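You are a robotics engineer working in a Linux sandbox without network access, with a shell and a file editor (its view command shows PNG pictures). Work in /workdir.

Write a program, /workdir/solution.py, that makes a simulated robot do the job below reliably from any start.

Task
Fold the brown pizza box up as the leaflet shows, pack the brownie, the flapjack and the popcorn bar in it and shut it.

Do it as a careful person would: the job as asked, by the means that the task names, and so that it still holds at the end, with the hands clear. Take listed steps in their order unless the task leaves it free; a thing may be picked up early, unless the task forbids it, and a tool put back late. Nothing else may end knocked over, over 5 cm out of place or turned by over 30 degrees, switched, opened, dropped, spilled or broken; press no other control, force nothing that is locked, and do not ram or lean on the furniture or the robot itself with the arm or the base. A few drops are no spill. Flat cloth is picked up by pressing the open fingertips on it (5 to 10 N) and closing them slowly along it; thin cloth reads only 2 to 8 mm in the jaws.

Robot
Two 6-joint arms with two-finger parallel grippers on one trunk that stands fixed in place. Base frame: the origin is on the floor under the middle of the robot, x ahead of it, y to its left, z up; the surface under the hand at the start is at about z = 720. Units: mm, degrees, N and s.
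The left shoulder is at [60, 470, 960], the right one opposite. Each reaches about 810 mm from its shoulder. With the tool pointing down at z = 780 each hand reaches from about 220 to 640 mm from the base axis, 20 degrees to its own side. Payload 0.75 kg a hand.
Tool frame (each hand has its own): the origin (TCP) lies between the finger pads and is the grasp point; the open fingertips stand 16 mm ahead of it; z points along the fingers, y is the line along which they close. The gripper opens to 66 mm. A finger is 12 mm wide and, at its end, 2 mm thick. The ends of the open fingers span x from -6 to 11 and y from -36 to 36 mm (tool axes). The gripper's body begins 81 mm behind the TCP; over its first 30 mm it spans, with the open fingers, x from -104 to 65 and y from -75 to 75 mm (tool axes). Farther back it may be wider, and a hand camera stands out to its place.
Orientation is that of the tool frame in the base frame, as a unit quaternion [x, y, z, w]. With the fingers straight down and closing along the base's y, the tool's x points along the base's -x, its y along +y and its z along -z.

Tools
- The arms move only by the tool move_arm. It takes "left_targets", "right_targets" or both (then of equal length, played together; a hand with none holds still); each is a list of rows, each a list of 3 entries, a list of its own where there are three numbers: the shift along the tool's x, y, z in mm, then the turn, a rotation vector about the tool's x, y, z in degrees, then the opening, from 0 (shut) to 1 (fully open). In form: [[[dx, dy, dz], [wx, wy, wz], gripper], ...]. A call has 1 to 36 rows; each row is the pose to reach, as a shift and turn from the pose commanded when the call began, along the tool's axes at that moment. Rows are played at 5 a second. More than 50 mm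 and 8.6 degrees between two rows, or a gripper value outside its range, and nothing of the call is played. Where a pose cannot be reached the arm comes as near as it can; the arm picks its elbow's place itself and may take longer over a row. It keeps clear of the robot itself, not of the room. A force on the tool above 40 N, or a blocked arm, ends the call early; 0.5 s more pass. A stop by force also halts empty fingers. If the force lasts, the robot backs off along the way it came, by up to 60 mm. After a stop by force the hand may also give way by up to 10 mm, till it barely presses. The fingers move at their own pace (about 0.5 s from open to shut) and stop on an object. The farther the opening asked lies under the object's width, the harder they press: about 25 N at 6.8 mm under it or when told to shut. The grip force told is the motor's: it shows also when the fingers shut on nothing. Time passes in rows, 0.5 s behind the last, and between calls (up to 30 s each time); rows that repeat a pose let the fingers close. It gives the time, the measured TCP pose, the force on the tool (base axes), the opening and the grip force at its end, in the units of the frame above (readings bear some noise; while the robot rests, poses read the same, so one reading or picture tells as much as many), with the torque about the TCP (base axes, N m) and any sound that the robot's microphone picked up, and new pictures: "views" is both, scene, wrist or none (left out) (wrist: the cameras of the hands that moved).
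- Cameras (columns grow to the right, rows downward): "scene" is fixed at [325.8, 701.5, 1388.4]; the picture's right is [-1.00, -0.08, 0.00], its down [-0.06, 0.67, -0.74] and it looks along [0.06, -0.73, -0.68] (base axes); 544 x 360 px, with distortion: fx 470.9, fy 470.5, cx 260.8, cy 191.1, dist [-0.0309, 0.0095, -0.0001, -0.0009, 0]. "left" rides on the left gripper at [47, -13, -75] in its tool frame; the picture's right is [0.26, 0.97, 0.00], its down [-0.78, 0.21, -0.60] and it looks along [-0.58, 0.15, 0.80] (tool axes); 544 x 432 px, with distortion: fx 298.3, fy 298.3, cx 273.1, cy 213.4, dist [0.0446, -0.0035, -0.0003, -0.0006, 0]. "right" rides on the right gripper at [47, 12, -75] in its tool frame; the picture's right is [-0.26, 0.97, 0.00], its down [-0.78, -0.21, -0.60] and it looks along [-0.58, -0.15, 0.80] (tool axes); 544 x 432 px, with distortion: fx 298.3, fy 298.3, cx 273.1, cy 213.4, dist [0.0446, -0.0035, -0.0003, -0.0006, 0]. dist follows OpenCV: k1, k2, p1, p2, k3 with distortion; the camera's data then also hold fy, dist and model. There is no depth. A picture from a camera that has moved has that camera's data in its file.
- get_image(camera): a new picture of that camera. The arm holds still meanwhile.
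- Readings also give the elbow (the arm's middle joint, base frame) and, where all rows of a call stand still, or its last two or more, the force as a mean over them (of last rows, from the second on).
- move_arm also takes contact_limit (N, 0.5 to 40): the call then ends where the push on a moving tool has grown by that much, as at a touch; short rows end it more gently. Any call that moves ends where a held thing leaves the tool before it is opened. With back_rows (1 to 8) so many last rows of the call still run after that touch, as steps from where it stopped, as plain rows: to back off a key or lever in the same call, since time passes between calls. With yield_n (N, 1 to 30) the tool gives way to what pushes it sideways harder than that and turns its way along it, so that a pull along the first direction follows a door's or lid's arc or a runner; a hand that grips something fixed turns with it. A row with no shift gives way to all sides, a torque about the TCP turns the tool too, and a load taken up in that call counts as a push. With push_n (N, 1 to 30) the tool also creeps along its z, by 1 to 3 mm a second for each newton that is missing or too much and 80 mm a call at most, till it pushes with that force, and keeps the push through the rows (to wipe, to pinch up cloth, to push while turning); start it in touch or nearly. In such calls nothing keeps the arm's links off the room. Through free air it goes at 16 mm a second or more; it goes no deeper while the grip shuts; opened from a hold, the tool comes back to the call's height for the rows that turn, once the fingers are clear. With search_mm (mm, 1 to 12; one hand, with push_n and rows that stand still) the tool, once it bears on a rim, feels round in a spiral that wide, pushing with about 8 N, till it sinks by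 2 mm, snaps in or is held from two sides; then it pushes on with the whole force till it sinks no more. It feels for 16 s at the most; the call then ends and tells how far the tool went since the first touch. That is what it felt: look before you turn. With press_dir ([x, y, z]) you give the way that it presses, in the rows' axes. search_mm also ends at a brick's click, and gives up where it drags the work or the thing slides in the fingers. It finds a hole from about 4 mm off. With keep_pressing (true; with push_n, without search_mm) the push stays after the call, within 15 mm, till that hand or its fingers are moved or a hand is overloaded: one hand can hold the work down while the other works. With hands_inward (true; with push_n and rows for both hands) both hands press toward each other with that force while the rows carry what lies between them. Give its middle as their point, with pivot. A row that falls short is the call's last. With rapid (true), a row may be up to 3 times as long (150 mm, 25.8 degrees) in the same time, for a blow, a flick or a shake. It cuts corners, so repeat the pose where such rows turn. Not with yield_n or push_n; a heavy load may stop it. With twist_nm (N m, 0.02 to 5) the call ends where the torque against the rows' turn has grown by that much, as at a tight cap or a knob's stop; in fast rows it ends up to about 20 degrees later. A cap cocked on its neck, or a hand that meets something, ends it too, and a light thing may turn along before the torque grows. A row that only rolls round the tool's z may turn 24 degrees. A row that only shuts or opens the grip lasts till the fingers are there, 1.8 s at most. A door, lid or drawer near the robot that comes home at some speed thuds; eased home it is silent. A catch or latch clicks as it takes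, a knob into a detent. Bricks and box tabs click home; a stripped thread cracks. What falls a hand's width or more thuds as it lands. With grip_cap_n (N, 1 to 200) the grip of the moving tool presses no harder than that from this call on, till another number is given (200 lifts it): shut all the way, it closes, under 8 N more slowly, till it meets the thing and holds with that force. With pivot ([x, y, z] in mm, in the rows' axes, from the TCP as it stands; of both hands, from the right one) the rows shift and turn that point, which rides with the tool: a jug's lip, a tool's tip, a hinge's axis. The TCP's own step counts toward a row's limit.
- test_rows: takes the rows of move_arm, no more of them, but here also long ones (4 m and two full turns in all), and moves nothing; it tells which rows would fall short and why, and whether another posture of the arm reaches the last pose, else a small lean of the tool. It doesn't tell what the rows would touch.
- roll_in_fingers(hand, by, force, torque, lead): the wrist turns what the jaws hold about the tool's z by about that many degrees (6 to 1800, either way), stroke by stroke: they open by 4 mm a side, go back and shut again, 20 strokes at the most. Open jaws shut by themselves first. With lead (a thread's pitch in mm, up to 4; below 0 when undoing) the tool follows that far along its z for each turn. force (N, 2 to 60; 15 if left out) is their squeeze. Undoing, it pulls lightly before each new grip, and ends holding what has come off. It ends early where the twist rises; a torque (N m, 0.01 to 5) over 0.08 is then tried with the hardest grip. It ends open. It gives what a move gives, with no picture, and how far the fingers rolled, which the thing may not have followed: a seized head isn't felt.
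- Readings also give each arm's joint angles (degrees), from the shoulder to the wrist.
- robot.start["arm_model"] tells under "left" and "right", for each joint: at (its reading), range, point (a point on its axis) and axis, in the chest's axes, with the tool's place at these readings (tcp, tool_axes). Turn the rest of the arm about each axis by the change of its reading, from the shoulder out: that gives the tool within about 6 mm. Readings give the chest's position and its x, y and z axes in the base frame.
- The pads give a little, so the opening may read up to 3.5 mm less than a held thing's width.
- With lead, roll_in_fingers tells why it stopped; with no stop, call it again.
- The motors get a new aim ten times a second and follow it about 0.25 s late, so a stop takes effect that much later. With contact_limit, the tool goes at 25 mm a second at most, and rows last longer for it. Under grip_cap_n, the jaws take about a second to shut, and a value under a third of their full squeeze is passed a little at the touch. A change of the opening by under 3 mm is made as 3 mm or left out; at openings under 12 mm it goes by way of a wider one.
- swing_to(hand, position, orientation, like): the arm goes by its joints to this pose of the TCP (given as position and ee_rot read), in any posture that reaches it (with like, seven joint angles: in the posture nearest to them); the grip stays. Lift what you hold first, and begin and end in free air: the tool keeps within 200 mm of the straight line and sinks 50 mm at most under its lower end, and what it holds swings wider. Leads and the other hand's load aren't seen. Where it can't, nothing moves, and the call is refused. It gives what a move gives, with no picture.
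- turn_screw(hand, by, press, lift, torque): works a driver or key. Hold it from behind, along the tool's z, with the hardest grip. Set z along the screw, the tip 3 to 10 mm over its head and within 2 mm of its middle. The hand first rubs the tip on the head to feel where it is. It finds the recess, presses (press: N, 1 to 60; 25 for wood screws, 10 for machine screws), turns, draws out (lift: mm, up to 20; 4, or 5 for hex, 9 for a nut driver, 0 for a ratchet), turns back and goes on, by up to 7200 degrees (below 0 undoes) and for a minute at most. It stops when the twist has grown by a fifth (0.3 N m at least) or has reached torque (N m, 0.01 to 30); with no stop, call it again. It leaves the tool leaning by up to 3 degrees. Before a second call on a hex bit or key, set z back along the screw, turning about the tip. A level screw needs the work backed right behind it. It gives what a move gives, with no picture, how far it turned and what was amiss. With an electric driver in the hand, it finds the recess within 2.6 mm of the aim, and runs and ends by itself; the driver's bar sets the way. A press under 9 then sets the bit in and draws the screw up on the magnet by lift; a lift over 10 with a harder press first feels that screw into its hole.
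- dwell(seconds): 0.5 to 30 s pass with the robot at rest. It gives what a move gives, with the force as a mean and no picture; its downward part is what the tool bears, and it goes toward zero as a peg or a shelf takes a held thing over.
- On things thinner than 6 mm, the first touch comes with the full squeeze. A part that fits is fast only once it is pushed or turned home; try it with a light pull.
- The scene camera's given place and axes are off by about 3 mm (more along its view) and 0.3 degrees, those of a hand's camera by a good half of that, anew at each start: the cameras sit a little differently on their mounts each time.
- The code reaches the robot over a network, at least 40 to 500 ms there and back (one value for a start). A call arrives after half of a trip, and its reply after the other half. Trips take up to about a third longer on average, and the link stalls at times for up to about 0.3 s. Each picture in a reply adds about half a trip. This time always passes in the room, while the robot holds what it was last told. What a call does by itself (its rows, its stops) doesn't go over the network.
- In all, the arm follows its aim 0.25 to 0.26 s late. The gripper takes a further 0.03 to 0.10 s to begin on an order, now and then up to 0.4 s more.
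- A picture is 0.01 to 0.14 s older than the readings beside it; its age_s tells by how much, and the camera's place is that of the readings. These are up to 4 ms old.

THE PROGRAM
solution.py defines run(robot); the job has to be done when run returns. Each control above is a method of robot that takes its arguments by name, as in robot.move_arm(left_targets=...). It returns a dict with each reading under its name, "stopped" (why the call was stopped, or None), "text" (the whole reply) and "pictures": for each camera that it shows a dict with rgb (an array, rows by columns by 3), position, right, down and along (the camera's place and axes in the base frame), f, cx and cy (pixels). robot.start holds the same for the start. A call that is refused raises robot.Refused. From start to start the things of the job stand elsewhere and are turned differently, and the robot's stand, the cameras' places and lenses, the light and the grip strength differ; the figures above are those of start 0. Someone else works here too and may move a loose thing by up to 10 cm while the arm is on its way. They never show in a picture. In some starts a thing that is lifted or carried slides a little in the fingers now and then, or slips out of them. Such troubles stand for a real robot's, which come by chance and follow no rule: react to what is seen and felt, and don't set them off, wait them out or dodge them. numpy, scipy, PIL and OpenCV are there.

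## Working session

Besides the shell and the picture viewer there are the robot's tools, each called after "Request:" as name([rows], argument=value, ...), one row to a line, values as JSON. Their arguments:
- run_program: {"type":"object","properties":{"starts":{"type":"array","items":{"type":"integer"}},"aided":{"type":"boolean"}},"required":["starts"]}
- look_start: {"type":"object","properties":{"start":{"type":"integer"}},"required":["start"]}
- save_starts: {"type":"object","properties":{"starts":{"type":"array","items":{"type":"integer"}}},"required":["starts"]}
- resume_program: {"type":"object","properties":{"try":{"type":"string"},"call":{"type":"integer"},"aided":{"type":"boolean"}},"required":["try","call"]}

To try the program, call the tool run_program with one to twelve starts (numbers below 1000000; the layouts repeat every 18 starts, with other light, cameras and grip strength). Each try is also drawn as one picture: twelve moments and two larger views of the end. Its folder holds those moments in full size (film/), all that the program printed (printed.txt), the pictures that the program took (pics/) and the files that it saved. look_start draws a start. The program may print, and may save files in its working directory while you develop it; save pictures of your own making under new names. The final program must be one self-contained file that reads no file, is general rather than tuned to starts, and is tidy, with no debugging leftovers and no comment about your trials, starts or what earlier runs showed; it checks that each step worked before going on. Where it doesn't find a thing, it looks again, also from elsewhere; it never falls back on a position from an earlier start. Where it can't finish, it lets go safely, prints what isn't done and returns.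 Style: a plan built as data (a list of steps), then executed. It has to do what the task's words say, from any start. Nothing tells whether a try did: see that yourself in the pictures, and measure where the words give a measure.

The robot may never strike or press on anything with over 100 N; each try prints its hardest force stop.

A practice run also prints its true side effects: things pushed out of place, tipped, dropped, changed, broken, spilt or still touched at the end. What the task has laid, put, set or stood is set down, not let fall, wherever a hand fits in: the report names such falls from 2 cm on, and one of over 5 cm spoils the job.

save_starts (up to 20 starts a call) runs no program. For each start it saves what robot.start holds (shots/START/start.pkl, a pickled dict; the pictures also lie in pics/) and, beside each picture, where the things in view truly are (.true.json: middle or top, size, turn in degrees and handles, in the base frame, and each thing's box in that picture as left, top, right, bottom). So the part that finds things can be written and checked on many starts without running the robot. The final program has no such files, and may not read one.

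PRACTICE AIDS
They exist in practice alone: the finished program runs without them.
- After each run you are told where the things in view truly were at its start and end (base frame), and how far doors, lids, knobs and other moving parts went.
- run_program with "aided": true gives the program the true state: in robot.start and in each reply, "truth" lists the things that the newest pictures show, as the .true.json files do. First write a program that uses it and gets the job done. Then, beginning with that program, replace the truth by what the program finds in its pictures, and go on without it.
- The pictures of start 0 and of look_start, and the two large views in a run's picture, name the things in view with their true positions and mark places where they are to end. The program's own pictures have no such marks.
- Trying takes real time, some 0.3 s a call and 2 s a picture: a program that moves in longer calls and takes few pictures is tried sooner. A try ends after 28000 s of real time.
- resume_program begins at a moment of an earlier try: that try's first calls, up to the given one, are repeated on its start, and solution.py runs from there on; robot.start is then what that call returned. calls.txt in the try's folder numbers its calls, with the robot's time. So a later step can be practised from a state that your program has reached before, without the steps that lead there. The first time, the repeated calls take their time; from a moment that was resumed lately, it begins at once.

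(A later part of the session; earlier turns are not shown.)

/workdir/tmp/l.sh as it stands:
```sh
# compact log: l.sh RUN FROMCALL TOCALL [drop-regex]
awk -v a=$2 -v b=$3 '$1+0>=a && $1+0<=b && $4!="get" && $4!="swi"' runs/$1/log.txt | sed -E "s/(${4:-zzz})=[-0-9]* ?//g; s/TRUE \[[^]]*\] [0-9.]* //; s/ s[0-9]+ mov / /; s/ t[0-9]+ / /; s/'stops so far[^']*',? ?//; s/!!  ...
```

```bash
cd /workdir
cat src/p4_track.py
```

```text
# ------------------------------------------- tracking the box and the arms

PLATFORM_BLOCK = block((-200, 181), (-560, 560), (800, 833))


def fingertip_strokes(opening):
    """The outline of both fingertips as the hand's own camera sees it."""
    upper, lower = vec(8.0, opening / 2 + 0.2, 16.9), vec(-1.6, opening / 2 + 0.2, 16.3)
    lines = [(upper, lower - upper)]
    for k in range(3):
        for start, way in ((lower, vec(-0.37, 0.105, -1) * 9), (upper + 2.6 * Y, vec(0.2, 0.44, -1) * 9)):
            lines.append((start + k * way, way))
    points = np.array([start + np.linspace(0.15, 0.85, 9)[:, None] * way for start, way in lines])
    return np.stack([np.vstack([points, points * (1, -1, 1)])] * 2, 1)


def pixel_rates(view, points, normals):
    """Pixels along each normal for each mm that its point moves."""
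    return np.stack([((view.project(points + d) - view.project(points)) * normals).sum(1) for d in np.eye(3)], 1)


def measure_mount(view):
    """The hand camera's place in the tool frame, corrected by where the fingertips show."""
    given, view.axes = view.mount
    points, shift = fingertip_strokes(view.opening[view.name]), np.zeros(3)
    slopes, view.slopes = view.slopes, [slope / 6 for slope in view.slopes]
    for reach in (9, 7, 5, 3, 2, 1.5):
        view.eye = given + shift
        normals, ways, weights = view.offsets(view.project(points), np.zeros(len(points), bool),
                                              np.full(len(points), reach))
        rates, step = -pixel_rates(view, points.mean((1, 2)), normals), np.zeros(3)
        for _ in range(4):
            trust = weights / (1 + ((ways - rates @ step) / (0.5 * reach)) ** 2)
            step = np.linalg.solve((rates.T * trust) @ rates + np.eye(3) / 9, rates.T @ (trust * ways) - shift / 9)
        shift += step
    view.slopes = slopes
    return given + shift, view.axes


def arm_shapes(hand, q, opening):
    """Convex pieces of a whole arm in the base frame, the two fingers first."""
    pos, rot, points, axes = chain(hand, q)
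    shapes = [pos + shape @ rot.T for shape in hand_shapes(opening)]
    for a, b in ((points[1], points[2]), (points[2], points[3])):
        along = unit(b - a)
        frame = np.array([along, axes[1], np.cross(along, axes[1])])
        shapes.append(a + block((-35, np.linalg.norm(b - a) + 20), (-45, 45), (-35, 35)) @ frame)
    return shapes


def joint_error_spread(hand):
    """The readings of the joints are off by some degrees, yet the fingertips by a few mm only."""
    q = inverse(hand, vec(380, 0.3 * SHOULDER[hand][1], 800), np.diag([-1.0, 1, -1]))
    rates = np.radians(jacobian(hand, q)[:3]) / 7.0
    return np.linalg.inv(np.diag(vec(1.2, 1.2, 2, 3, 3, 4) ** -2) + rates.T @ rates)


class Tracker:
    """Estimates the box's state together with the errors of the arms' and cameras' readings."""
    BOX = slice(0, Box.SIZE)
    PART = {name: slice(Box.SIZE + 6 * k, Box.SIZE + 6 * k + 6) for k, name in enumerate(CAMERAS)}
    PLAY, FAIR, GOOD = vec(1.0, 1.0, 1.0, 0.3, 0.3, 0.3), 0.5, 0.7
    WOBBLE = np.array([1.0 if panel.name in ("back", "lid", "top", "inner") else 3.5 for panel in PANELS[1:]])

    def __init__(self, mounts):
        self.mounts = mounts
        self.forget()

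    def forget(self):
        self.spread = block_diag(np.eye(Box.SIZE) * 0.01, *map(joint_error_spread, HANDS),
                                 np.diag(vec(3, 3, 4, 0.3, 0.3, 0.3) ** 2))
        self.state = np.zeros(len(self.spread))

    @property
    def box(self):
        return Box(self.state[self.BOX])

    def expect(self, box, doubt):
        """Takes the box to be about in this state; a doubt of zero keeps what is known."""
        self.state[self.BOX] = box.state
        for i in np.flatnonzero(doubt):
            self.spread[i, i] += doubt[i] ** 2

    def true_joints(self, hand, q, state=None):
        return q + np.radians((self.state if state is None else state)[self.PART[hand]])

    def aim(self, view, state, play):
        """Puts the view's camera in its true place; gives a point and its twist per unit of each error."""
        per_degree = np.diag([1, 1, 1, *[np.radians(1)] * 3])
        if view.name in HANDS:
            q = self.true_joints(view.name, view.joints[view.name], state)
            pos, rot = forward(view.name, q)
            pos, rot = pos + play[:3], spin(np.radians(play[3:])) @ rot
            view.eye, view.axes = pos + rot @ self.mounts[view.name][0], rot @ self.mounts[view.name][1]
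            return pos, np.hstack([np.radians(jacobian(view.name, q)), per_degree])
        looseness = vec(2, 2, 2, 0, 0, 0)
        error = state[self.PART["scene"]] + looseness * play
        view.eye, view.axes = view.mount[0] + error[:3], spin(np.radians(error[3:])) @ view.mount[1]
        return view.eye, np.hstack([per_degree, np.diag(looseness)])

    def prepare(self, view, screens=()):
        self.aim(view, self.state, np.zeros(6))
        shapes = [PLATFORM_BLOCK, *screens]
        for hand in HANDS:
            pieces = arm_shapes(hand, self.true_joints(hand, view.joints[hand]), view.opening[hand])
            shapes += pieces[:2] if hand == view.name else pieces
        view.cover(shapes)
        return view

    @staticmethod
    def strokes_in(view, box, panels=None):
        """The strokes that the view shows: their numbers, middles and pixels, and which are dark lines."""
        rims, dark = STROKES.seen_from(box, view.eye)
        chosen = np.arange(len(dark)) if panels is None else np.flatnonzero(panels[STROKES.panel])
        points = STROKES.place(box, rims, chosen)
        pixels, middles = view.project(points), points[:, 0].mean(1)
        shown = view.sample(view.clear, pixels[:, 0, ::4]).all(1) & ((middles - view.eye) @ view.axes[:, 2] > 30)
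        shown &= np.linalg.norm(pixels[:, 0, -1] - pixels[:, 0, 0], axis=1) > 2.5
        shown[shown] = ~box.hides(view.eye, middles[shown])
        return chosen[shown], middles[shown], pixels[shown], dark[chosen[shown]]

    @staticmethod
    def box_rates(box, chosen, middles, rates):
        """Pixels that each stroke moves for each unit of the box's state."""
        columns = [rates[:, 0], rates[:, 1], np.cross(middles - box.origin, rates)[:, 2] * np.radians(1)]
        for i, panel in enumerate(PANELS[1:], 1):
            moment = np.cross(middles - box.corners(panel.name)[0], rates) @ box.rots[i] @ panel.axis
            columns.append(moment * np.radians(1) * CARRIES[i, STROKES.panel[chosen]])
        return np.stack(columns, 1)

    def refine(self, views, rounds=9, panels=None, unknown_place=False):
        """Draws the model onto the pictures' lines, searching ever nearer as the doubt shrinks."""
        known = len(self.state)
        prior = np.r_[self.state, np.zeros(6 * len(views))]
        window = np.diag(np.r_[np.zeros(known), np.tile(self.PLAY ** 2, len(views))])
        window[:known, :known] = self.spread
        firmness = np.linalg.inv(window + np.diag(np.arange(len(prior)) < 3) * 1e4 * unknown_place)
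        state = prior.copy()
        for _ in range(rounds):
            box, parts = Box(state[self.BOX]), []
            for k, view in enumerate(views):
                own = np.arange(known + 6 * k, known + 6 * k + 6)
                centre, twists = self.aim(view, state, state[own])
                chosen, middles, pixels, dark = self.strokes_in(view, box, panels)
                if len(chosen) == 0:
                    continue
                rates = pixel_rates(view, middles, stroke_normals(pixels))
                jac = np.zeros((len(chosen), len(state)))
                jac[:, self.BOX] = self.box_rates(box, chosen, middles, rates)
                jac[:, np.r_[self.PART[view.name], own]] = -np.hstack([rates, np.cross(middles - centre, rates)]) @ twists
                noise = np.hypot(0.7, 0.5 * np.linalg.norm(rates, axis=1))
                reach = np.minimum(np.sqrt(((jac @ window) * jac).sum(1) + noise ** 2), 14)
                parts.append((jac, noise, reach, *view.offsets(pixels, dark, reach)[1:]))
            if not parts:
                return
            jac, noise, reach, ways, weights = map(np.concatenate, zip(*parts))
            step = np.zeros(len(state))
            for narrow in (1.5, 1.0, 0.7, 0.5, 0.4):
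                width = np.maximum(narrow * reach, 1.7 * noise)
                trust = 0.4 * weights / noise ** 2 / (1 + ((ways - jac @ step) / width) ** 2) ** 2
                spread = np.linalg.inv(firmness + (jac.T * (trust * 1.7 * noise / width)) @ jac)
                step = spread @ (jac.T @ (trust * 1.7 * noise / width * ways) + firmness @ (prior - state))
            state += step
            window = 0.4 * window + 0.6 * spread
        self.state, self.spread = state[:known], spread[:known, :known]
        for view, play in zip(views, state[known:].reshape(-1, 6)):
            self.aim(view, self.state, play)

    def support(self, views, panels=None):
        """For each panel: how many of its strokes lie on lines in the hands' views, and how many should show."""
        box, sums = self.box, np.zeros((2, len(PANELS)))
        for view in views:
            chosen, _, pixels, dark = self.strokes_in(view, box, panels)
            if len(chosen) and view.name in HANDS:
                np.add.at(sums.T, STROKES.panel[chosen], np.c_[view.peaks(pixels, dark), np.ones(len(chosen))])
        return sums

    def likely_places(self, views, panels, slid):
        """The places within `slid` mm at which these panels' strokes meet the most lines."""
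        box, step = self.box, 1.8 + slid / 35
        places, scores = places_around(box.state[:3], slid, 0.3 * slid, step, step / 2.2), 0
        for view in views:
            rims = STROKES.place(box, STROKES.seen_from(box, view.eye)[0], panels[STROKES.panel])[:, 0, ::8]
            rims = rims[~box.hides(view.eye, rims.mean(1))][::1 if view.name in HANDS else 2]
            scores += place_scores(partial(view.evidence, slack=step), box.to_box(rims), places)
        return [Box(np.r_[place, box.state[3:]]) for place in best_apart(places, scores, (1, 1, 2), 2.2 * step, 3)]

    def scan(self, views, ranges):
        """Sets the first of these hinges, and the others together, to where their panels meet the most lines."""
        box, moved = self.box, CARRIES[[INDEX[name] for name in ranges]].any(0)
        low, high = np.array(list(ranges.values()), float).T
        lever = 190 if moved[INDEX["lid"]] else 80 if moved[INDEX["front"]] else 50
        slack = 1.5 if len(ranges) == 1 else 2.5 + lever / 40
        shares = [np.linspace(0, 1, int(np.radians(span.sum()) * lever / slack) + 1) for span in np.split(high - low, [1])]
        boxes = [box.folded(dict(zip(ranges, low + (high - low) * np.r_[first, [others] * (len(ranges) - 1)])))
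                 for first, others in product(*shares)]
        ends = np.array([STROKES.place(box, STROKES.points[:, None, ::8], moved[STROKES.panel])[:, 0] for box in boxes])
        scores = np.zeros(len(boxes))
        for view in views:
            hidden = box.hides(view.eye, ends.mean(2).reshape(-1, 3), ~moved).reshape(len(boxes), -1)
            scores += (view.evidence(ends, slack + 0.5) * ~hidden).sum(1) * (1 if view.name in HANDS else 0.5)
        self.state[self.BOX] = boxes[scores.argmax()].state

    def fit(self, views, box, ranges, slid):
        """Draws the box onto the views from this state; gives the support of each panel."""
        loose = np.array([panel.name in ranges for panel in PANELS])
        wobble = (abs(box.state[3:]) > 2) * self.WOBBLE * (1 if slid > 5 else 0.2)
        self.expect(box, np.r_[min(slid, 2.5) * vec(1, 1, 0.4), wobble])
        if ranges:
            errors, known = self.state[Box.SIZE:].copy(), self.spread
            self.refine(views, 3, ~CARRIES[loose].any(0), slid > 5)
            for names in [ranges] * (len(ranges) > 1) + [[name] for name in ranges]:
                self.scan(views, {name: ranges[name] for name in names})
            self.state[Box.SIZE:], self.spread = errors, known
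            self.expect(self.box, np.r_[0, 0, 3 * loose])
        self.refine(views, 9 if slid < 1 else 6, unknown_place=slid > 5)
        return self.support(views)

    def mend(self, views, found, shown):
        """Looks for the standing panels that have been pushed out of their places."""
        for i in np.flatnonzero((found < 0.45 * shown) & (shown > 4) & (self.box.rots[:, 2, 2] < 0.9)):
            name, state, spread = PANELS[i].name, self.state.copy(), self.spread.copy()
            if self.WOBBLE[i - 1] > 1:
                self.scan(views, {name: (self.box[name] - 45, self.box[name] + 25)})
                self.expect(self.box, 3 * (np.arange(Box.SIZE) == 2 + i))
                self.refine(views, 3, CARRIES[i])
                now, count = self.support(views, CARRIES[i]).sum(1)
                if now < 0.6 * count or now < found[CARRIES[i]].sum() + 2.5:
                    self.state, self.spread = state, spread

    def locate(self, views, ranges, slid, guesses=()):
        """Finds the box within `slid` mm and its hinges within their ranges; tells whether it did."""
        fixed = ~CARRIES[[INDEX[name] for name in ranges]].any(0)
        before = best = self.state, self.spread, np.zeros((2, 1))
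        for box in guesses or (self.likely_places(views, fixed, slid) if slid > 5 else [self.box]):
            self.state, self.spread = before[0].copy(), before[1].copy()
            support = self.fit(views, box, ranges, slid)
            if (support - best[2]).sum(1) @ (1, -self.FAIR) > 0 and support[0].sum() > 6:
                best = self.state, self.spread, support
                if support.sum(1) @ (1, -self.GOOD) > 2:
                    break
        self.state, self.spread, support = best
        if best is not before and slid > 5:
            self.mend(views, *support)
        return best is not before


def places_around(middle, reach, swing, step, turn_step):
    """A grid of places (x, y, yaw)."""
    shifts, turns = (np.arange(-(most // by), most // by + 1) * by for most, by in ((reach, step), (swing, turn_step)))
    places = block(shifts, shifts, turns)
    return middle + places[np.hypot(places[:, 0], places[:, 1]) <= reach]


def place_scores(measure, points, places):
    """The sum of a measure over a thing's points, with the thing in each place on the table."""
    scores = np.zeros(len(places))
    for yaw in np.unique(places[:, 2]):
        which = places[:, 2] == yaw
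        origins = places[which] * (1, 1, 0) + TABLE_Z * Z
        scores[which] = measure(origins.reshape(-1, *[1] * (points.ndim - 1), 3) + points @ turn(Z, yaw).T).sum(1)
    return scores


def best_apart(places, scores, weights, apart, count):
    picked, scores = [], scores.copy()
    for _ in range(count):
        picked.append(places[scores.argmax()])
        scores[np.linalg.norm((places - picked[-1]) * weights, axis=1) < apart] = -np.inf
    return picked


def blank_candidates(view):
    """The flat blank in its likeliest places, from its creases and edges in a plan of the table."""
    scale, half = 2.5, 200
    centre = view.eye + view.axes[:, 2] * (TABLE_Z + CARD - view.eye[2]) / view.axes[2, 2]
    grid = np.dstack([*np.meshgrid(*[np.arange(-half, half) * scale] * 2), np.zeros((2 * half, 2 * half))])
    light = cv2.GaussianBlur(np.log(view.rgb.astype(np.float32).mean(2) + 8), (0, 0), 1.0)
    light[view.clear == 0] = np.nan
    corner = vec(-145, -205)
    patterns = np.zeros((2, 2, 230, 116), np.float32)
    for points, outward, crease in zip(STROKES.points, STROKES.outward, STROKES.crease):
        slit = abs(abs(points[0, 0]) - SIDE_U) < 3
        if abs(outward).max() > 0.99:
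            ends = np.round((points[[0, -1], :2] - corner) / scale).astype(int)
            cv2.line(patterns[int(abs(outward[1]) > 0.5), int(crease or slit)], *ends.tolist(), 1)
    found = []
    for yaw in range(0, 180, 3):
        plan = view.sample(np.pad(light, ((0, 1), (0, 1))), view.project(centre + grid @ turn(Z, yaw).T))
        plan[plan < 1] = np.nan
        scores = [0, 0]
        for axis in (0, 1):
            smooth = cv2.GaussianBlur(plan, (0, 0), sigmaX=(0.8, 2.5)[axis], sigmaY=(2.5, 0.8)[axis])
            slope = np.gradient(smooth, axis=1 - axis)
            lines = (0.5 * np.minimum(abs(slope) / 0.015, 1), np.clip(np.gradient(slope, axis=1 - axis) / 0.01, 0, 1))
            for line, pattern in zip(lines, patterns[axis]):
                line = np.nan_to_num(line - np.nanmean(line)).astype(np.float32)
                pattern = cv2.GaussianBlur(pattern, (0, 0), 1.2) - cv2.GaussianBlur(pattern, (0, 0), 5)
                for flip in (0, 1):
                    scores[flip] += cv2.matchTemplate(np.rot90(line, 2 * flip).copy(), pattern, cv2.TM_CCORR)
        for flip, score in enumerate(scores):
            _, best, _, at = cv2.minMaxLoc(score)
            place = centre + turn(Z, yaw + 180 * flip)[:, :2] @ ((np.array(at) - half + flip) * scale - corner)
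            found.append((best, vec(*place[:2], yaw + 180 * flip)))
    scores, places = map(np.array, zip(*found))
    return [Box(np.r_[place, np.zeros(Box.SIZE - 3)]) for place in best_apart(places, scores, (1, 1, 3), 25, 3)]
```

```bash
cd /workdir && cat src/p2_box.py; sed -n 1,200p src/p3_view.py
```

```text
# ----------------------------------------------------------- the box's shape
# Box frame: origin on the table under the middle of the bottom, u across the
# box, v toward the lid, z up. "near" is the side at +u, "far" the one at -u.

CARD = 3.0
SIDE_U, EAR_V, WALL_V, WALL = 86.5, 88.2, 91.6, 49.2
LID_V, FLAP_V, WING_U, INNER_EDGE = 140.9, 313.8, 82.5, -192.7


def mirrored(half):
    return half + [(-u, v) for u, v in half[::-1]]


def panel_table():
    """Name, parent and outline of each panel; the outline's last side is its hinge."""
    rows = [
        ("bottom", None, mirrored([(SIDE_U, -WALL_V), (SIDE_U, WALL_V)])),
        ("front", "bottom", mirrored([(SIDE_U, -WALL_V), (SIDE_U, -140.6)])),
        ("top", "front", mirrored([(83.0, -140.6), (83.0, -147.5)])),
        ("inner", "top", mirrored([(82.5, -147.5), (82.5, INNER_EDGE)])),
        ("back", "bottom", mirrored([(SIDE_U, WALL_V), (SIDE_U, LID_V)])),
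        ("lid", "back", mirrored([(WING_U, LID_V), (WING_U, FLAP_V)])),
        ("flap", "lid", mirrored([(76.0, FLAP_V), (66.0, 352.5)])),
    ]
    for side, sign in (("near", 1), ("far", -1)):
        for name, parent, outline in (
                (" side", "bottom", [(SIDE_U, -EAR_V), (135.7, -EAR_V), (135.7, EAR_V), (SIDE_U, EAR_V)]),
                (" front ear", side + " side", [(88.8, -EAR_V), (88.8, -147), (123, -147), (134, -127), (134, -EAR_V)]),
                (" back ear", side + " side", [(88.8, EAR_V), (88.8, 143.6), (123, 143.6), (134, 124), (134, EAR_V)]),
                (" wing", "lid", [(WING_U, 145), (100, 157), (112, 172), (121, 191), (121, 296), (WING_U, 310)])):
            rows.append((side + name, parent, [(sign * u, v) for u, v in outline]))
    return rows


class Panel:
    def __init__(self, name, parent, outline):
        self.name, self.parent = name, parent
        self.corners = np.array([(u, v, CARD / 2) for u, v in outline])
        outward = unit(np.cross(np.roll(self.corners, -1, 0) - self.corners, Z))
        self.outward = outward * np.sign(outward[0] @ (self.corners[0] - self.corners.mean(0)))
        self.axis = np.cross(Z, self.outward[-1])


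PANELS = [Panel(*row) for row in panel_table()]
INDEX = {panel.name: i for i, panel in enumerate(PANELS)}
PARENT = np.array([INDEX.get(panel.parent, 0) for panel in PANELS])
CARRIES = np.linalg.matrix_power(np.eye(len(PANELS)) + np.eye(len(PANELS))[PARENT].T, 3) > 0
SLOTS = [((sign * 30, v), (sign * 66, v), out) for sign in (1, -1) for v, out in ((-87.0, Y), (-82.2, -Y))]


class Box:
    """The box's place (x, y, yaw) followed by the angle of each hinge."""
    SIZE = 2 + len(PANELS)

    def __init__(self, state):
        self.state = np.array(state, float)
        self.yaw = self.state[2]
        self.origin, self.axes = vec(*self.state[:2], TABLE_Z), turn(Z, self.yaw)
        rots, shifts = [self.axes], [self.origin]
        for panel, parent, angle in zip(PANELS[1:], PARENT[1:], self.state[3:]):
            rots.append(rots[parent] @ turn(panel.axis, angle))
            shifts.append(shifts[parent] + (rots[parent] - rots[-1]) @ panel.corners[0])
        self.rots, self.shifts = np.array(rots), np.array(shifts)

    def __getitem__(self, name):
        return self.state[2 + INDEX[name]]

    def folded(self, angles):
        state = self.state.copy()
        for name, angle in angles.items():
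            state[2 + INDEX[name]] = angle
        return Box(state)

    def to_base(self, point):
        return self.origin + np.asarray(point, float) @ self.axes.T

    def to_box(self, point):
        return (point - self.origin) @ self.axes

    def on_panel(self, name, u, v, above=0.0):
        """Where the blank's point (u, v) now lies, in the box frame."""
        i = INDEX[name]
        return self.to_box(self.rots[i] @ vec(u, v, CARD / 2 + above) + self.shifts[i])

    def corners(self, name):
        i = INDEX[name]
        return PANELS[i].corners @ self.rots[i].T + self.shifts[i]

    def hides(self, eye, points, panels=(True,) * len(PANELS)):
        """Which of the points lie behind one of these panels, seen from the eye."""
        hidden = np.zeros(len(points), bool)
        distance = np.linalg.norm(points - eye, axis=1)
        for panel, rot, shift in compress(zip(PANELS, self.rots, self.shifts), panels):
            start, ends = (eye - shift) @ rot, (points - shift) @ rot
            share = (CARD / 2 - start[2]) / (ends[:, 2] - start[2] + 1e-9)
            hits = start + share[:, None] * (ends - start)
            inside = (((hits[:, None] - panel.corners) * panel.outward).sum(2) < 1.0).all(1)
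            hidden |= inside & (share > 0) & ((1 - share) * distance > 0) & (abs(ends[:, 2] - CARD / 2) > CARD)
        return hidden


class Strokes:
    """The box's cut edges and creases, divided into short straight strokes."""
    LENGTH, SAMPLES = 17.0, 9

    def __init__(self):
        sides = [(0, vec(*a, CARD / 2), vec(*b, CARD / 2), out, False) for a, b, out in SLOTS]
        for i, panel in enumerate(PANELS):
            children = [child for child in PANELS if child.parent == panel.name]
            for k, (a, b, out) in enumerate(zip(panel.corners, np.roll(panel.corners, -1, 0), panel.outward)):
                if not any(child.outward[-1] @ out < -0.999 for child in children):
                    sides.append((i, a, b, out, k == len(panel.corners) - 1))
        rows = []
        for i, a, b, out, crease in sides:
            count = round(np.linalg.norm(b - a) / self.LENGTH)
            for k in range(count):
                shares = (k + np.linspace(0.08, 0.92, self.SAMPLES)) / count
                rows.append((i, a + shares[:, None] * (b - a), out, crease))
        self.panel, self.points, self.outward, self.crease = map(np.array, zip(*rows))

    def seen_from(self, box, eye):
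        """Both rims of each stroke in its panel's frame, and which strokes show as dark lines."""
        sight = np.einsum("nij,ni->nj", box.rots[self.panel], eye - box.shifts[self.panel]) - self.points.mean(1)
        face = np.sign(sight[:, 2])
        cut_shows = ((sight * self.outward).sum(1) > 0) & ~self.crease
        bend = np.r_[0, box.state[3:]][self.panel]
        inset = np.where(self.crease & (face > 0), np.tan(np.radians(np.clip(bend, 0, 120)) / 2), 0)
        upper = self.points + (CARD / 2 * (face[:, None] * Z - inset[:, None] * self.outward))[:, None]
        lower = upper - (CARD * face * cut_shows)[:, None, None] * Z
        return np.stack([upper, lower], 1), self.crease & (abs(bend) < 25)

    def place(self, box, rims, chosen):
        panel = self.panel[chosen]
        return np.einsum("nij,nabj->nabi", box.rots[panel], rims[chosen]) + box.shifts[panel][:, None, None]


STROKES = Strokes()


# ----------------------------------------------------------------- pictures

TIP = vec(3.5, 0, 16.7)


def block(xs, ys, zs):
    return np.array([(x, y, z) for x in xs for y in ys for z in zs], float)


def finger_shape(sign, opening):
    sections = (((-1.5, 9), (0, 2), 16), ((-24, 21), (5, 27), -38), ((-30, 21), (5, 27), -72))
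    return np.vstack([block(xs, [sign * (opening / 2 + y) for y in ys], [z]) for xs, ys, z in sections])


def hand_shapes(opening):
    """Convex pieces of a hand in its tool frame, the two fingers first."""
    return [finger_shape(1, opening), finger_shape(-1, opening), block((-40, 24), (-76, 76), (-72, -100)),
            block((-50, 22), (-26, 26), (-100, -215)), block((-112, -45), (-24, 24), (-92, -145)),
            block((20, 66), (-24, 24), (-68, -98))]


class View:
    """One picture with its camera's place, and how strongly lines show in it."""

    def __init__(self, name, reply):
        picture = reply["pictures"][name]
        self.name, self.rgb = name, np.asarray(picture["rgb"], np.uint8)
        self.lens = np.array([[picture["f"], 0, picture["cx"]],
                              [0, picture.get("fy", picture["f"]), picture["cy"]], [0, 0, 1]])
        self.distortion = np.array(picture.get("dist", np.zeros(5)), float)
        self.eye = np.array(picture["position"], float)
        self.axes = spin(rotvec(np.column_stack([picture[key] for key in ("right", "down", "along")])))
        self.joints = {hand: read_joints(reply, hand) for hand in HANDS}
        self.opening = {hand: reply[hand + "_grip_width"] for hand in HANDS}
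        pos, rot = forward(name, self.joints[name]) if name in HANDS else (np.zeros(3), np.eye(3))
        self.mount = (self.eye - pos) @ rot, rot.T @ self.axes
        self.clear, self.charts = np.ones(self.rgb.shape[:2], np.uint8), {}
        self.filter()

    def filter(self):
        red, green, blue = np.log(self.rgb.astype(np.float32) + 8).transpose(2, 0, 1)
        light = (red + green + blue) / 3
        self.colours = cv2.blur(np.dstack([light, red - green, green - blue]), (5, 5))[::2, ::2].copy()
        slopes = []
        for channel, blur, least in ((light, 1.1, 2e-3), (green - blue, 1.6, 7e-4), (red - green, 1.6, 5e-4)):
            down, across = np.gradient(cv2.GaussianBlur(channel, (0, 0), blur))
            noise = max(1.5 * min(np.median(abs(across)), np.median(abs(down))), least)
            slopes.append((across / noise, down / noise))
        self.slopes = [np.dstack(part).astype(np.float32) for part in zip(*slopes)]
        self.bends = []
        for blur in (1.6, 3.2):
            down, across = np.gradient(cv2.GaussianBlur(light, (0, 0), blur))
            bend = np.dstack([np.gradient(across, axis=1), np.gradient(across, axis=0), np.gradient(down, axis=0)])
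            self.bends.append((bend * blur ** 2 / 0.003).astype(np.float32))

    def project(self, points):
        local = (points - self.eye) @ self.axes
        x, y = np.moveaxis(local[..., :2] / np.maximum(local[..., 2:], 1.0), -1, 0)
        k1, k2, p1, p2 = self.distortion[:4]
        r = np.minimum(x * x + y * y, 2.5)
        gain = 1 + k1 * r + k2 * r * r + np.clip(2 * (p1 * y + p2 * x), -0.01, 0.01)
        return np.stack([x * gain + p2 * r, y * gain + p1 * r], -1) * self.lens.diagonal()[:2] + self.lens[:2, 2]

    def cover(self, shapes):
        """Marks the pixels as unusable that these convex shapes may hide."""
        self.clear[:] = 1
        for shape in shapes:
            depth = (shape - self.eye) @ self.axes[:, 2] - 8
            ahead = depth > 0
            cuts = [a + (b - a) * da / (da - db) for a, da in zip(shape[ahead], depth[ahead])
                    for b, db in zip(shape[~ahead], depth[~ahead])]
            if ahead.any():
                pixels = np.clip(self.project(np.array([*shape[ahead], *cuts])), -2e4, 2e4)
                cv2.fillConvexPoly(self.clear, cv2.convexHull(pixels.astype(np.int32)), 0)
        self.clear = cv2.erode(self.clear, np.ones((11, 11), np.uint8), borderValue=0)

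    @staticmethod
    def sample(image, pixels):
        flat = pixels.reshape(-1, 2).astype(np.float32)
        grid = np.resize(flat, (len(flat) // 512 + 1, 512, 2))
        values = cv2.remap(image, grid, None, cv2.INTER_LINEAR).reshape(-1, *image.shape[2:])
        return values[:len(flat)].reshape(pixels.shape[:-1] + image.shape[2:])

    def strength(self, pixels, dark):
        """How far strokes (..., rim, sample, 2) stand out of the noise; nan where they are covered."""
        along = pixels[..., 0, -1, :] - pixels[..., 0, 0, :]
        ny, nx = np.moveaxis(unit(along) * (1, -1), -1, 0)
        across, down = (self.sample(slope, pixels).mean(-2) for slope in self.slopes)
        step = np.linalg.norm(across * nx[..., None, None] + down * ny[..., None, None], axis=-1)
        fine, coarse = (self.sample(bend, pixels[..., 0, :, :]).mean(-2) for bend in self.bends)
        share = np.clip(np.linalg.norm(along, axis=-1) / 12 - 0.7, 0, 1)[..., None]
        valley = ((fine + share * (coarse - fine)) * np.stack([nx * nx, 2 * nx * ny, ny * ny], -1)).sum(-1)
        usable = self.sample(self.clear, pixels[..., 0, ::4, :]).all(-1)
        return np.where(usable, np.where(dark, np.maximum(valley, 0), np.sqrt(step).mean(-1) ** 2), np.nan)

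    def offsets(self, pixels, dark, reach):
        """For each stroke its normal, the way along that to the line in the picture, and a weight."""
        normal = stroke_normals(pixels)
        ways = np.linspace(-1, 1, 41) * np.maximum(2.5 * reach, 4)[:, None]
        shifted = pixels[:, None] + (ways[..., None] * normal[:, None])[:, :, None, None]
        level = self.strength(shifted, dark[:, None])
        before, here, after = level[:, :-2], level[:, 1:-1], level[:, 2:]
        merit = np.where((here >= before) & (here > after), conviction(here) * here ** 0.25, 0)
        best = (merit * np.exp(-0.5 * (ways[:, 1:-1] / np.maximum(1.3 * reach, 2)[:, None]) ** 2)).argmax(1)
        rows = np.arange(len(best))
        a, b, c = before[rows, best], here[rows, best], after[rows, best]
        way = ways[rows, best + 1] + (ways[:, 1] - ways[:, 0]) * 0.5 * (a - c) / (a - 2 * b + c - 1e-9)
        found = merit[rows, best] > 0
        return normal, np.where(found, way, 0), np.where(found, conviction(b), 0)

    def peaks(self, pixels, dark, strictness=1):
        """From 0 to 1: how surely a line lies right on each stroke."""
        ways = vec(-5, -3.5, 3.5, 5, -1, 0, 1)[:, None] * stroke_normals(pixels)[:, None]
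        level = np.nan_to_num(self.strength(pixels[:, None] + ways[:, :, None, None], dark[:, None]))
        return conviction(np.maximum(level[:, 4:].max(1) - 0.5 * level[:, :4].mean(1), 0) / strictness)

    def chart(self, tolerance):
        """For twelve directions, at half size: how much likelier a line runs near a pixel than around it."""
        if 0 not in self.charts:
            small = cv2.resize(np.dstack([*self.slopes, self.bends[0]]), None, fx=0.5, fy=0.5)
            layers = []
            for nx, ny in ((-sin(angle), cos(angle)) for angle in range(0, 180, 15)):
                brush = cv2.warpAffine(np.ones((1, 7), np.float32), np.array([[ny, nx, 3 - 3 * ny], [-nx, ny, 3 + 3 * nx]]), (7, 7))
                mix = block_diag(np.kron([[nx], [ny]], np.eye(3)), [[nx * nx], [2 * nx * ny], [ny * ny]])
                lines = cv2.filter2D(small @ mix.astype(np.float32), -1, brush / brush.sum())
                level = np.maximum(np.sqrt((lines * lines) @ np.float32([1, 1, 1, 0])), lines[..., 3])
                layers.append(conviction(np.maximum(level - 0.7 * cv2.blur(level, (7, 7)), 0) * 1.3))
            self.charts[0] = np.array(layers) * self.clear[::2, ::2]
        if tolerance not in self.charts:
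            size, clear = 2 * tolerance - 1, self.clear[::2, ::2].astype(np.float32)
            near = [cv2.GaussianBlur(cv2.dilate(layer, np.ones((size, size))), (0, 0), 0.3 + 0.4 * tolerance) * clear
                    for layer in self.charts[0]]
            around = cv2.blur(clear, (41, 41)) + 1e-3
            self.charts[tolerance] = np.array([(layer - cv2.blur(layer, (41, 41)) / around - 0.1) * clear for layer in near])
        return self.charts[tolerance]

    def evidence(self, ends, slack):
        """What the chart says for short lines (..., 2, 3), which may lie off by `slack` mm."""
        pixels = self.project(ends).astype(np.float32)
        scale = self.lens[0, 0] / np.linalg.norm(ends.reshape(-1, 3)[::7] - self.eye, axis=1).mean()
        chart = self.chart(int(np.clip(round(0.5 + slack * scale / 2), 1, 5)))
        along, middle = pixels[..., 1, :] - pixels[..., 0, :], (pixels[..., 1, :] + pixels[..., 0, :] + 1) / 4
        direction = np.round(np.arctan2(along[..., 1], along[..., 0]) * 12 / np.pi).astype(int) % 12
        column, row = (np.clip(middle[..., k], 0, chart.shape[2 - k] - 1).astype(int) for k in (0, 1))
        return chart[direction, row, column]

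    def likeness(self, points, colour, spread):
        """Above zero where the picture has about this colour: its light, redness and yellowness, as logarithms."""
        if colour not in self.charts:
            misfit = (((self.colours - colour) / (spread * vec(5.5, 1, 1.45))) ** 2).sum(2)
            self.charts[colour] = ((np.exp(-0.5 * misfit) - 0.25) * self.clear[::2, ::2]).astype(np.float32)
        return self.sample(self.charts[colour], self.project(points) / 2)

    def browner(self, pairs):
        """Above zero where the first point of a pair shows darker and warmer than the second."""
        pixels = self.project(pairs)
        brown = self.sample(self.colours @ np.float32([-2, 6, 5]), pixels / 2)
        return (np.clip(brown[..., 0] - brown[..., 1], -0.3, 1) - 0.25) * self.sample(self.clear, pixels).all(-1)


def stroke_normals(pixels):
    return unit(pixels[:, 0, -1] - pixels[:, 0, 0])[:, ::-1] * (-1, 1)


def conviction(strength):
    return strength ** 3 / (strength ** 3 + 2.5 ** 3)
```

```bash
cd /workdir && bash tmp/l.sh 027_start13 120 142 'FS|NS|FFE|FBE|NFE'; echo; bash tmp/l.sh 027_start13 443 456 'FS|NS|FFE|FBE|NFE|NBE|top|inner|front'; echo; bash tmp/l.sh 027_start13 504 513 'FS|NS|FFE|FBE|NFE|NBE|top|inner|front'; echo;  bash tmp/l.sh 027_start17 144 158 'FS|NS|FFE|FBE|NFE'; grep -h "stopped in" runs/027_start*/log.txt | grep -v "^==" | cut -c1-110
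```

```text
120 r8: e[-0.8 0 0.4] F[2 1 -4] g65.9/0.0 
123 l30: e[-1.8 -1 -5.4] F[7 -8 2] g65.9/0.0 
124 r14: e[-0.5 -0.2 2.8] F[-5 -4 -3] g65.9/0.1 
127 l5: e[0.5 0 0.7] F[5 -6 4] g35.5/0.0 
128 l6: e[0.2 -0.3 0.6] F[-6 6 3] g1.9/32.9 
129 r7: e[7.3 -4.2 7.1] F[8 9 31] g0.0/25.0 
130 r30: e[53.8 44.1 1.7] F[1 -1 3] g0.0/0.0 !! ['stopped in row 3 (right hand): FORCE
131 r11: e[-8.8 0.4 -1.8] F[0 1 -4] g65.9/0.1 
133 l13: e[-2.9 4.1 7.7] F[-4 5 -3] g65.9/0.1 
138 l4: e[1.4 1 -1.2] F[8 -8 2] g65.9/0.2 
139 r4: e[-6.3 3.3 -8.9] F[-0 -2 4] g65.9/0.1 
142 l5: e[-1.5 -0.1 -0.1] F[1 1 2] g36.2/0.1 
 120 EST [374.2 -49.1 180.8] front=94 top=78 inner=95 back=-1 lid=2 flap=101 NBE=90 NW=96 FW=96 sup 0.89/118 0.2s
 121 EST [374.7 -52.7 180.9] front=90 top=79 inner=97 back=1 flap=101 NBE=90 NW=95 FW=96 sup 0.93/134 1.2s
 122 EST [374.6 -52.4 180.9] front=90 top=79 inner=98 back=1 flap=101 NBE=90 NW=95 FW=96 sup 0.93/123 0.2s
 123 EST [377.8 -54.8 180.7] front=90 top=78 inner=99 back=1 flap=102 NBE=90 NW=95 FW=96 sup 0.92/137 1.2s
 124 EST [377.4 -53.2 180.8] front=90 top=77 inner=99 back=1 flap=102 NBE=90 NW=95 FW=95 sup 0.87/60 0.1s
 125 EST [378 -54.2 180.7] front=90 top=77 inner=100 back=2 lid=-1 flap=102 NBE=90 NW=96 FW=95 sup 0.90/80 1.0s
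 126 EST [377.7 -53.7 180.9] front=90 top=76 inner=101 back=2 lid=-1 flap=103 NBE=90 NW=96 FW=94 sup 0.83/60 0.1s
 127 EST [378.1 -54 180.6] front=90 top=76 inner=101 back=2 lid=-1 flap=103 NBE=90 NW=96 FW=94 sup 0.89/81 1.1s
 128 EST [378.3 -53.6 180.6] front=90 top=76 inner=101 flap=103 NBE=91 NW=96 FW=94 sup 0.91/156 0.2s
 129 EST [379.3 -53.9 180.7] front=90 top=75 inner=101 lid=-1 flap=104 NBE=90 NW=95 FW=93 sup 0.87/167 1.2s

443 r5: e[0.8 -0.9 0.2] F[-0 -1 3] g65.9/0.1 
445 r3: e[-0.2 0.5 0 ] F[0 -2 3] g65.9/0.0 
446 z[-0.1 2.5] r9: e[-1.9 0.7 -0.2] F[2 3 13] g65.9/0.1 
447 z[2 2.5] r6: e[-4 0.8 -0.2] F[-8 -2 5] g59.2/5.2 
448 r22: e[-3.3 -1 1.6] F[-10 4 32] g49.9/10.9 
449 r16: e[19.9 -1.1 -85.4] F[4 -0 5] g53.4/0.1 !! ['stopped in row 2 (right hand): FORCE
450 l5: e[1 1.4 7.2] F[3 -1 -2] g65.9/0.1 
452 r13: e[-4 -2.9 3 ] F[1 -1 -6] g63.4/0.2 

504 r12: e[-2.7 -1.4 5.7] F[-4 -2 -4] g65.9/0.0 
506 r2: e[1 0.8 0.6] F[-2 1 3] g65.9/0.1 
507 z[2.2 -0.5] r9: e[0.2 1.3 -0.5] F[8 6 26] g65.3/0.1 
508 z[2.3 1.4] r7: e[-0.9 -0.6 -0.6] F[10 6 20] g60.2/6.4 
509 r20: e[-2.8 -2 0.2] F[16 5 32] g53.4/6.1 
510 r15: e[-22.8 -2.9 -83.9] F[-3 -0 2] g57.3/0.0 !! ['stopped in row 2 (right hand): FORCE
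511 l5: e[0.7 0.9 -2 ] F[-5 5 -1] g65.9/0.2 
513 r12: e[-3 -0.6 1.4] F[0 0 -5] g65.9/0.1 

144 l30: e[-0.7 -1.6 -6.5] F[7 -14 4] g65.8/0.0 
145 r36: e[-2.9 -0 0.8] F[-3 2 3] g65.8/0.1 
146 r4: e[-3.1 -0.3 0.8] F[-2 1 2] g65.8/0.0 
149 l5: e[-0.2 -0.1 -1.8] F[8 -11 4] g35.8/0.0 
150 l7: e[-0.4 -2.4 -0.7] F[-6 7 3] g1.8/32.7 
151 r7: e[4.3 -0.4 12.6] F[3 2 2] g0.0/0.0 !! ['stopped in row 7 (right hand): FORCE
152 r11: e[-3.4 -1.7 5.6] F[2 1 -5] g65.5/0.0 
154 l13: e[-5.7 2.1 10.7] F[-4 7 -5] g65.8/0.2 
248 t655 s6 mov l8: e[-1.8  6.9 22.9] F[-5.  6.  1.] T-0.05 g46.5/6.9   !! ['stopped in row 7 (left hand): the
449 t1111 s7 mov r20: e[-11.8   2.8   9.7] F[ 2.  2. -1.] T0.09 g49.8/0.7   !! ['stopped in row 20 (right hand
239 t647 s6 mov l8: e[-0.5  0.2  0.9] F[-7.  7.  1.] T-0.04 g33.4/3.4   !! ['stopped in row 8 (left hand): the
130 t385 s3 mov r30: e[53.8 44.1  1.7] F[ 1. -1.  3.] T-0.03 g0.0/0.0   !! ['stopped in row 3 (right hand): th
144 t409 s3 mov r7: e[ 4.1 -2.6 12.5] F[2. 2. 3.] T-0.11 g0.0/0.1   !! ['stopped in row 7 (right hand): the fo
159 t433 s3 mov r29: e[53.  42.7  3.7] F[ 1. -0.  4.] T-0.02 g0.0/0.1   !! ['stopped in row 3 (right hand): th
175 t469 s3 mov r25: e[52.3 45.9  1.4] F[ 0. -0.  3.] T0.03 g0.0/0.1   !! ['stopped in row 3 (right hand): the
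190 t492 s3 mov r26: e[49.2 43.7  0.6] F[-0. -1.  3.] T0.03 g0.0/0.1   !! ['stopped in row 3 (right hand): the
398 t1042 s6 mov l12: e[-0.8 -1.9 -4.8] F[-4.  4.  0.] T0.01 g28.2/2.0   !! ['stopped in row 1 (left hand): th
449 t1192 s7 mov r16: e[ 19.9  -1.1 -85.4] F[ 4. -0.  5.] T-0.35 g53.4/0.1   !! ['stopped in row 2 (right hand
510 t1347 s8 mov r15: e[-22.8  -2.9 -83.9] F[-3. -0.  2.] T-0.08 g57.3/0.0   !! ['stopped in row 2 (right hand
219 t580 s6 mov l8: e[-1.9  0.4  0.9] F[-1.  2.  0.] T-0.01 g33.8/2.1   !! ['stopped in row 8 (left hand): the
220 t582 s6 mov l5: e[-1.5  1.8  3.9] F[-2.  5. -0.] T-0.02 g28.9/3.3   !! ['stopped in row 5 (left hand): the
224 t618 s6 mov l8: e[-0.8  0.4  1.1] F[ 0. -0.  1.] T-0.05 g35.9/0.4   !! ['stopped in row 8 (left hand): the
225 t619 s6 mov l5: e[-1.5  1.7  4.2] F[ 0. -1.  0.] T-0.02 g29.6/1.8   !! ['stopped in row 4 (left hand): the
151 t469 s3 mov r7: e[ 4.3 -0.4 12.6] F[3. 2. 2.] T0.02 g0.0/0.0   !! ['stopped in row 7 (right hand): the for
202 t514 s6 mov l8: e[1.7 0.1 1.3] F[-3.  3.  2.] T-0.02 g32.0/2.6   !! ['stopped in row 8 (left hand): the he
203 t515 s6 mov l5: e[-2.7  3.5  7.5] F[-4.  2.  0.] T0.02 g29.0/2.6   !! ['stopped in row 5 (left hand): the 
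477 t1300 s6 mov l12: e[ -3.  -20.1  -6.9] F[-2.  0.  4.] T-0.37 g38.2/1.8   !! ['stopped in row 4 (left hand)
224 t615 s6 mov l5: e[ 0.7 -1.3 -1.8] F[ 3. -4.  1.] T0.15 g29.0/1.5   !! ['stopped in row 5 (left hand): the 
270 t694 s6 mov r36: e[ 1.8 -0.2 -2.1] F[-0. -0.  1.] T0.14 g49.7/1.7   !! ['stopped in row 17 (right hand): t
580 t1423 s10 mov r36: e[ -1.2  74.7 -77.1] F[-4. -3. -0.] T-0.07 g0.0/8.1   !! ['stopped in row 10 (right han
```

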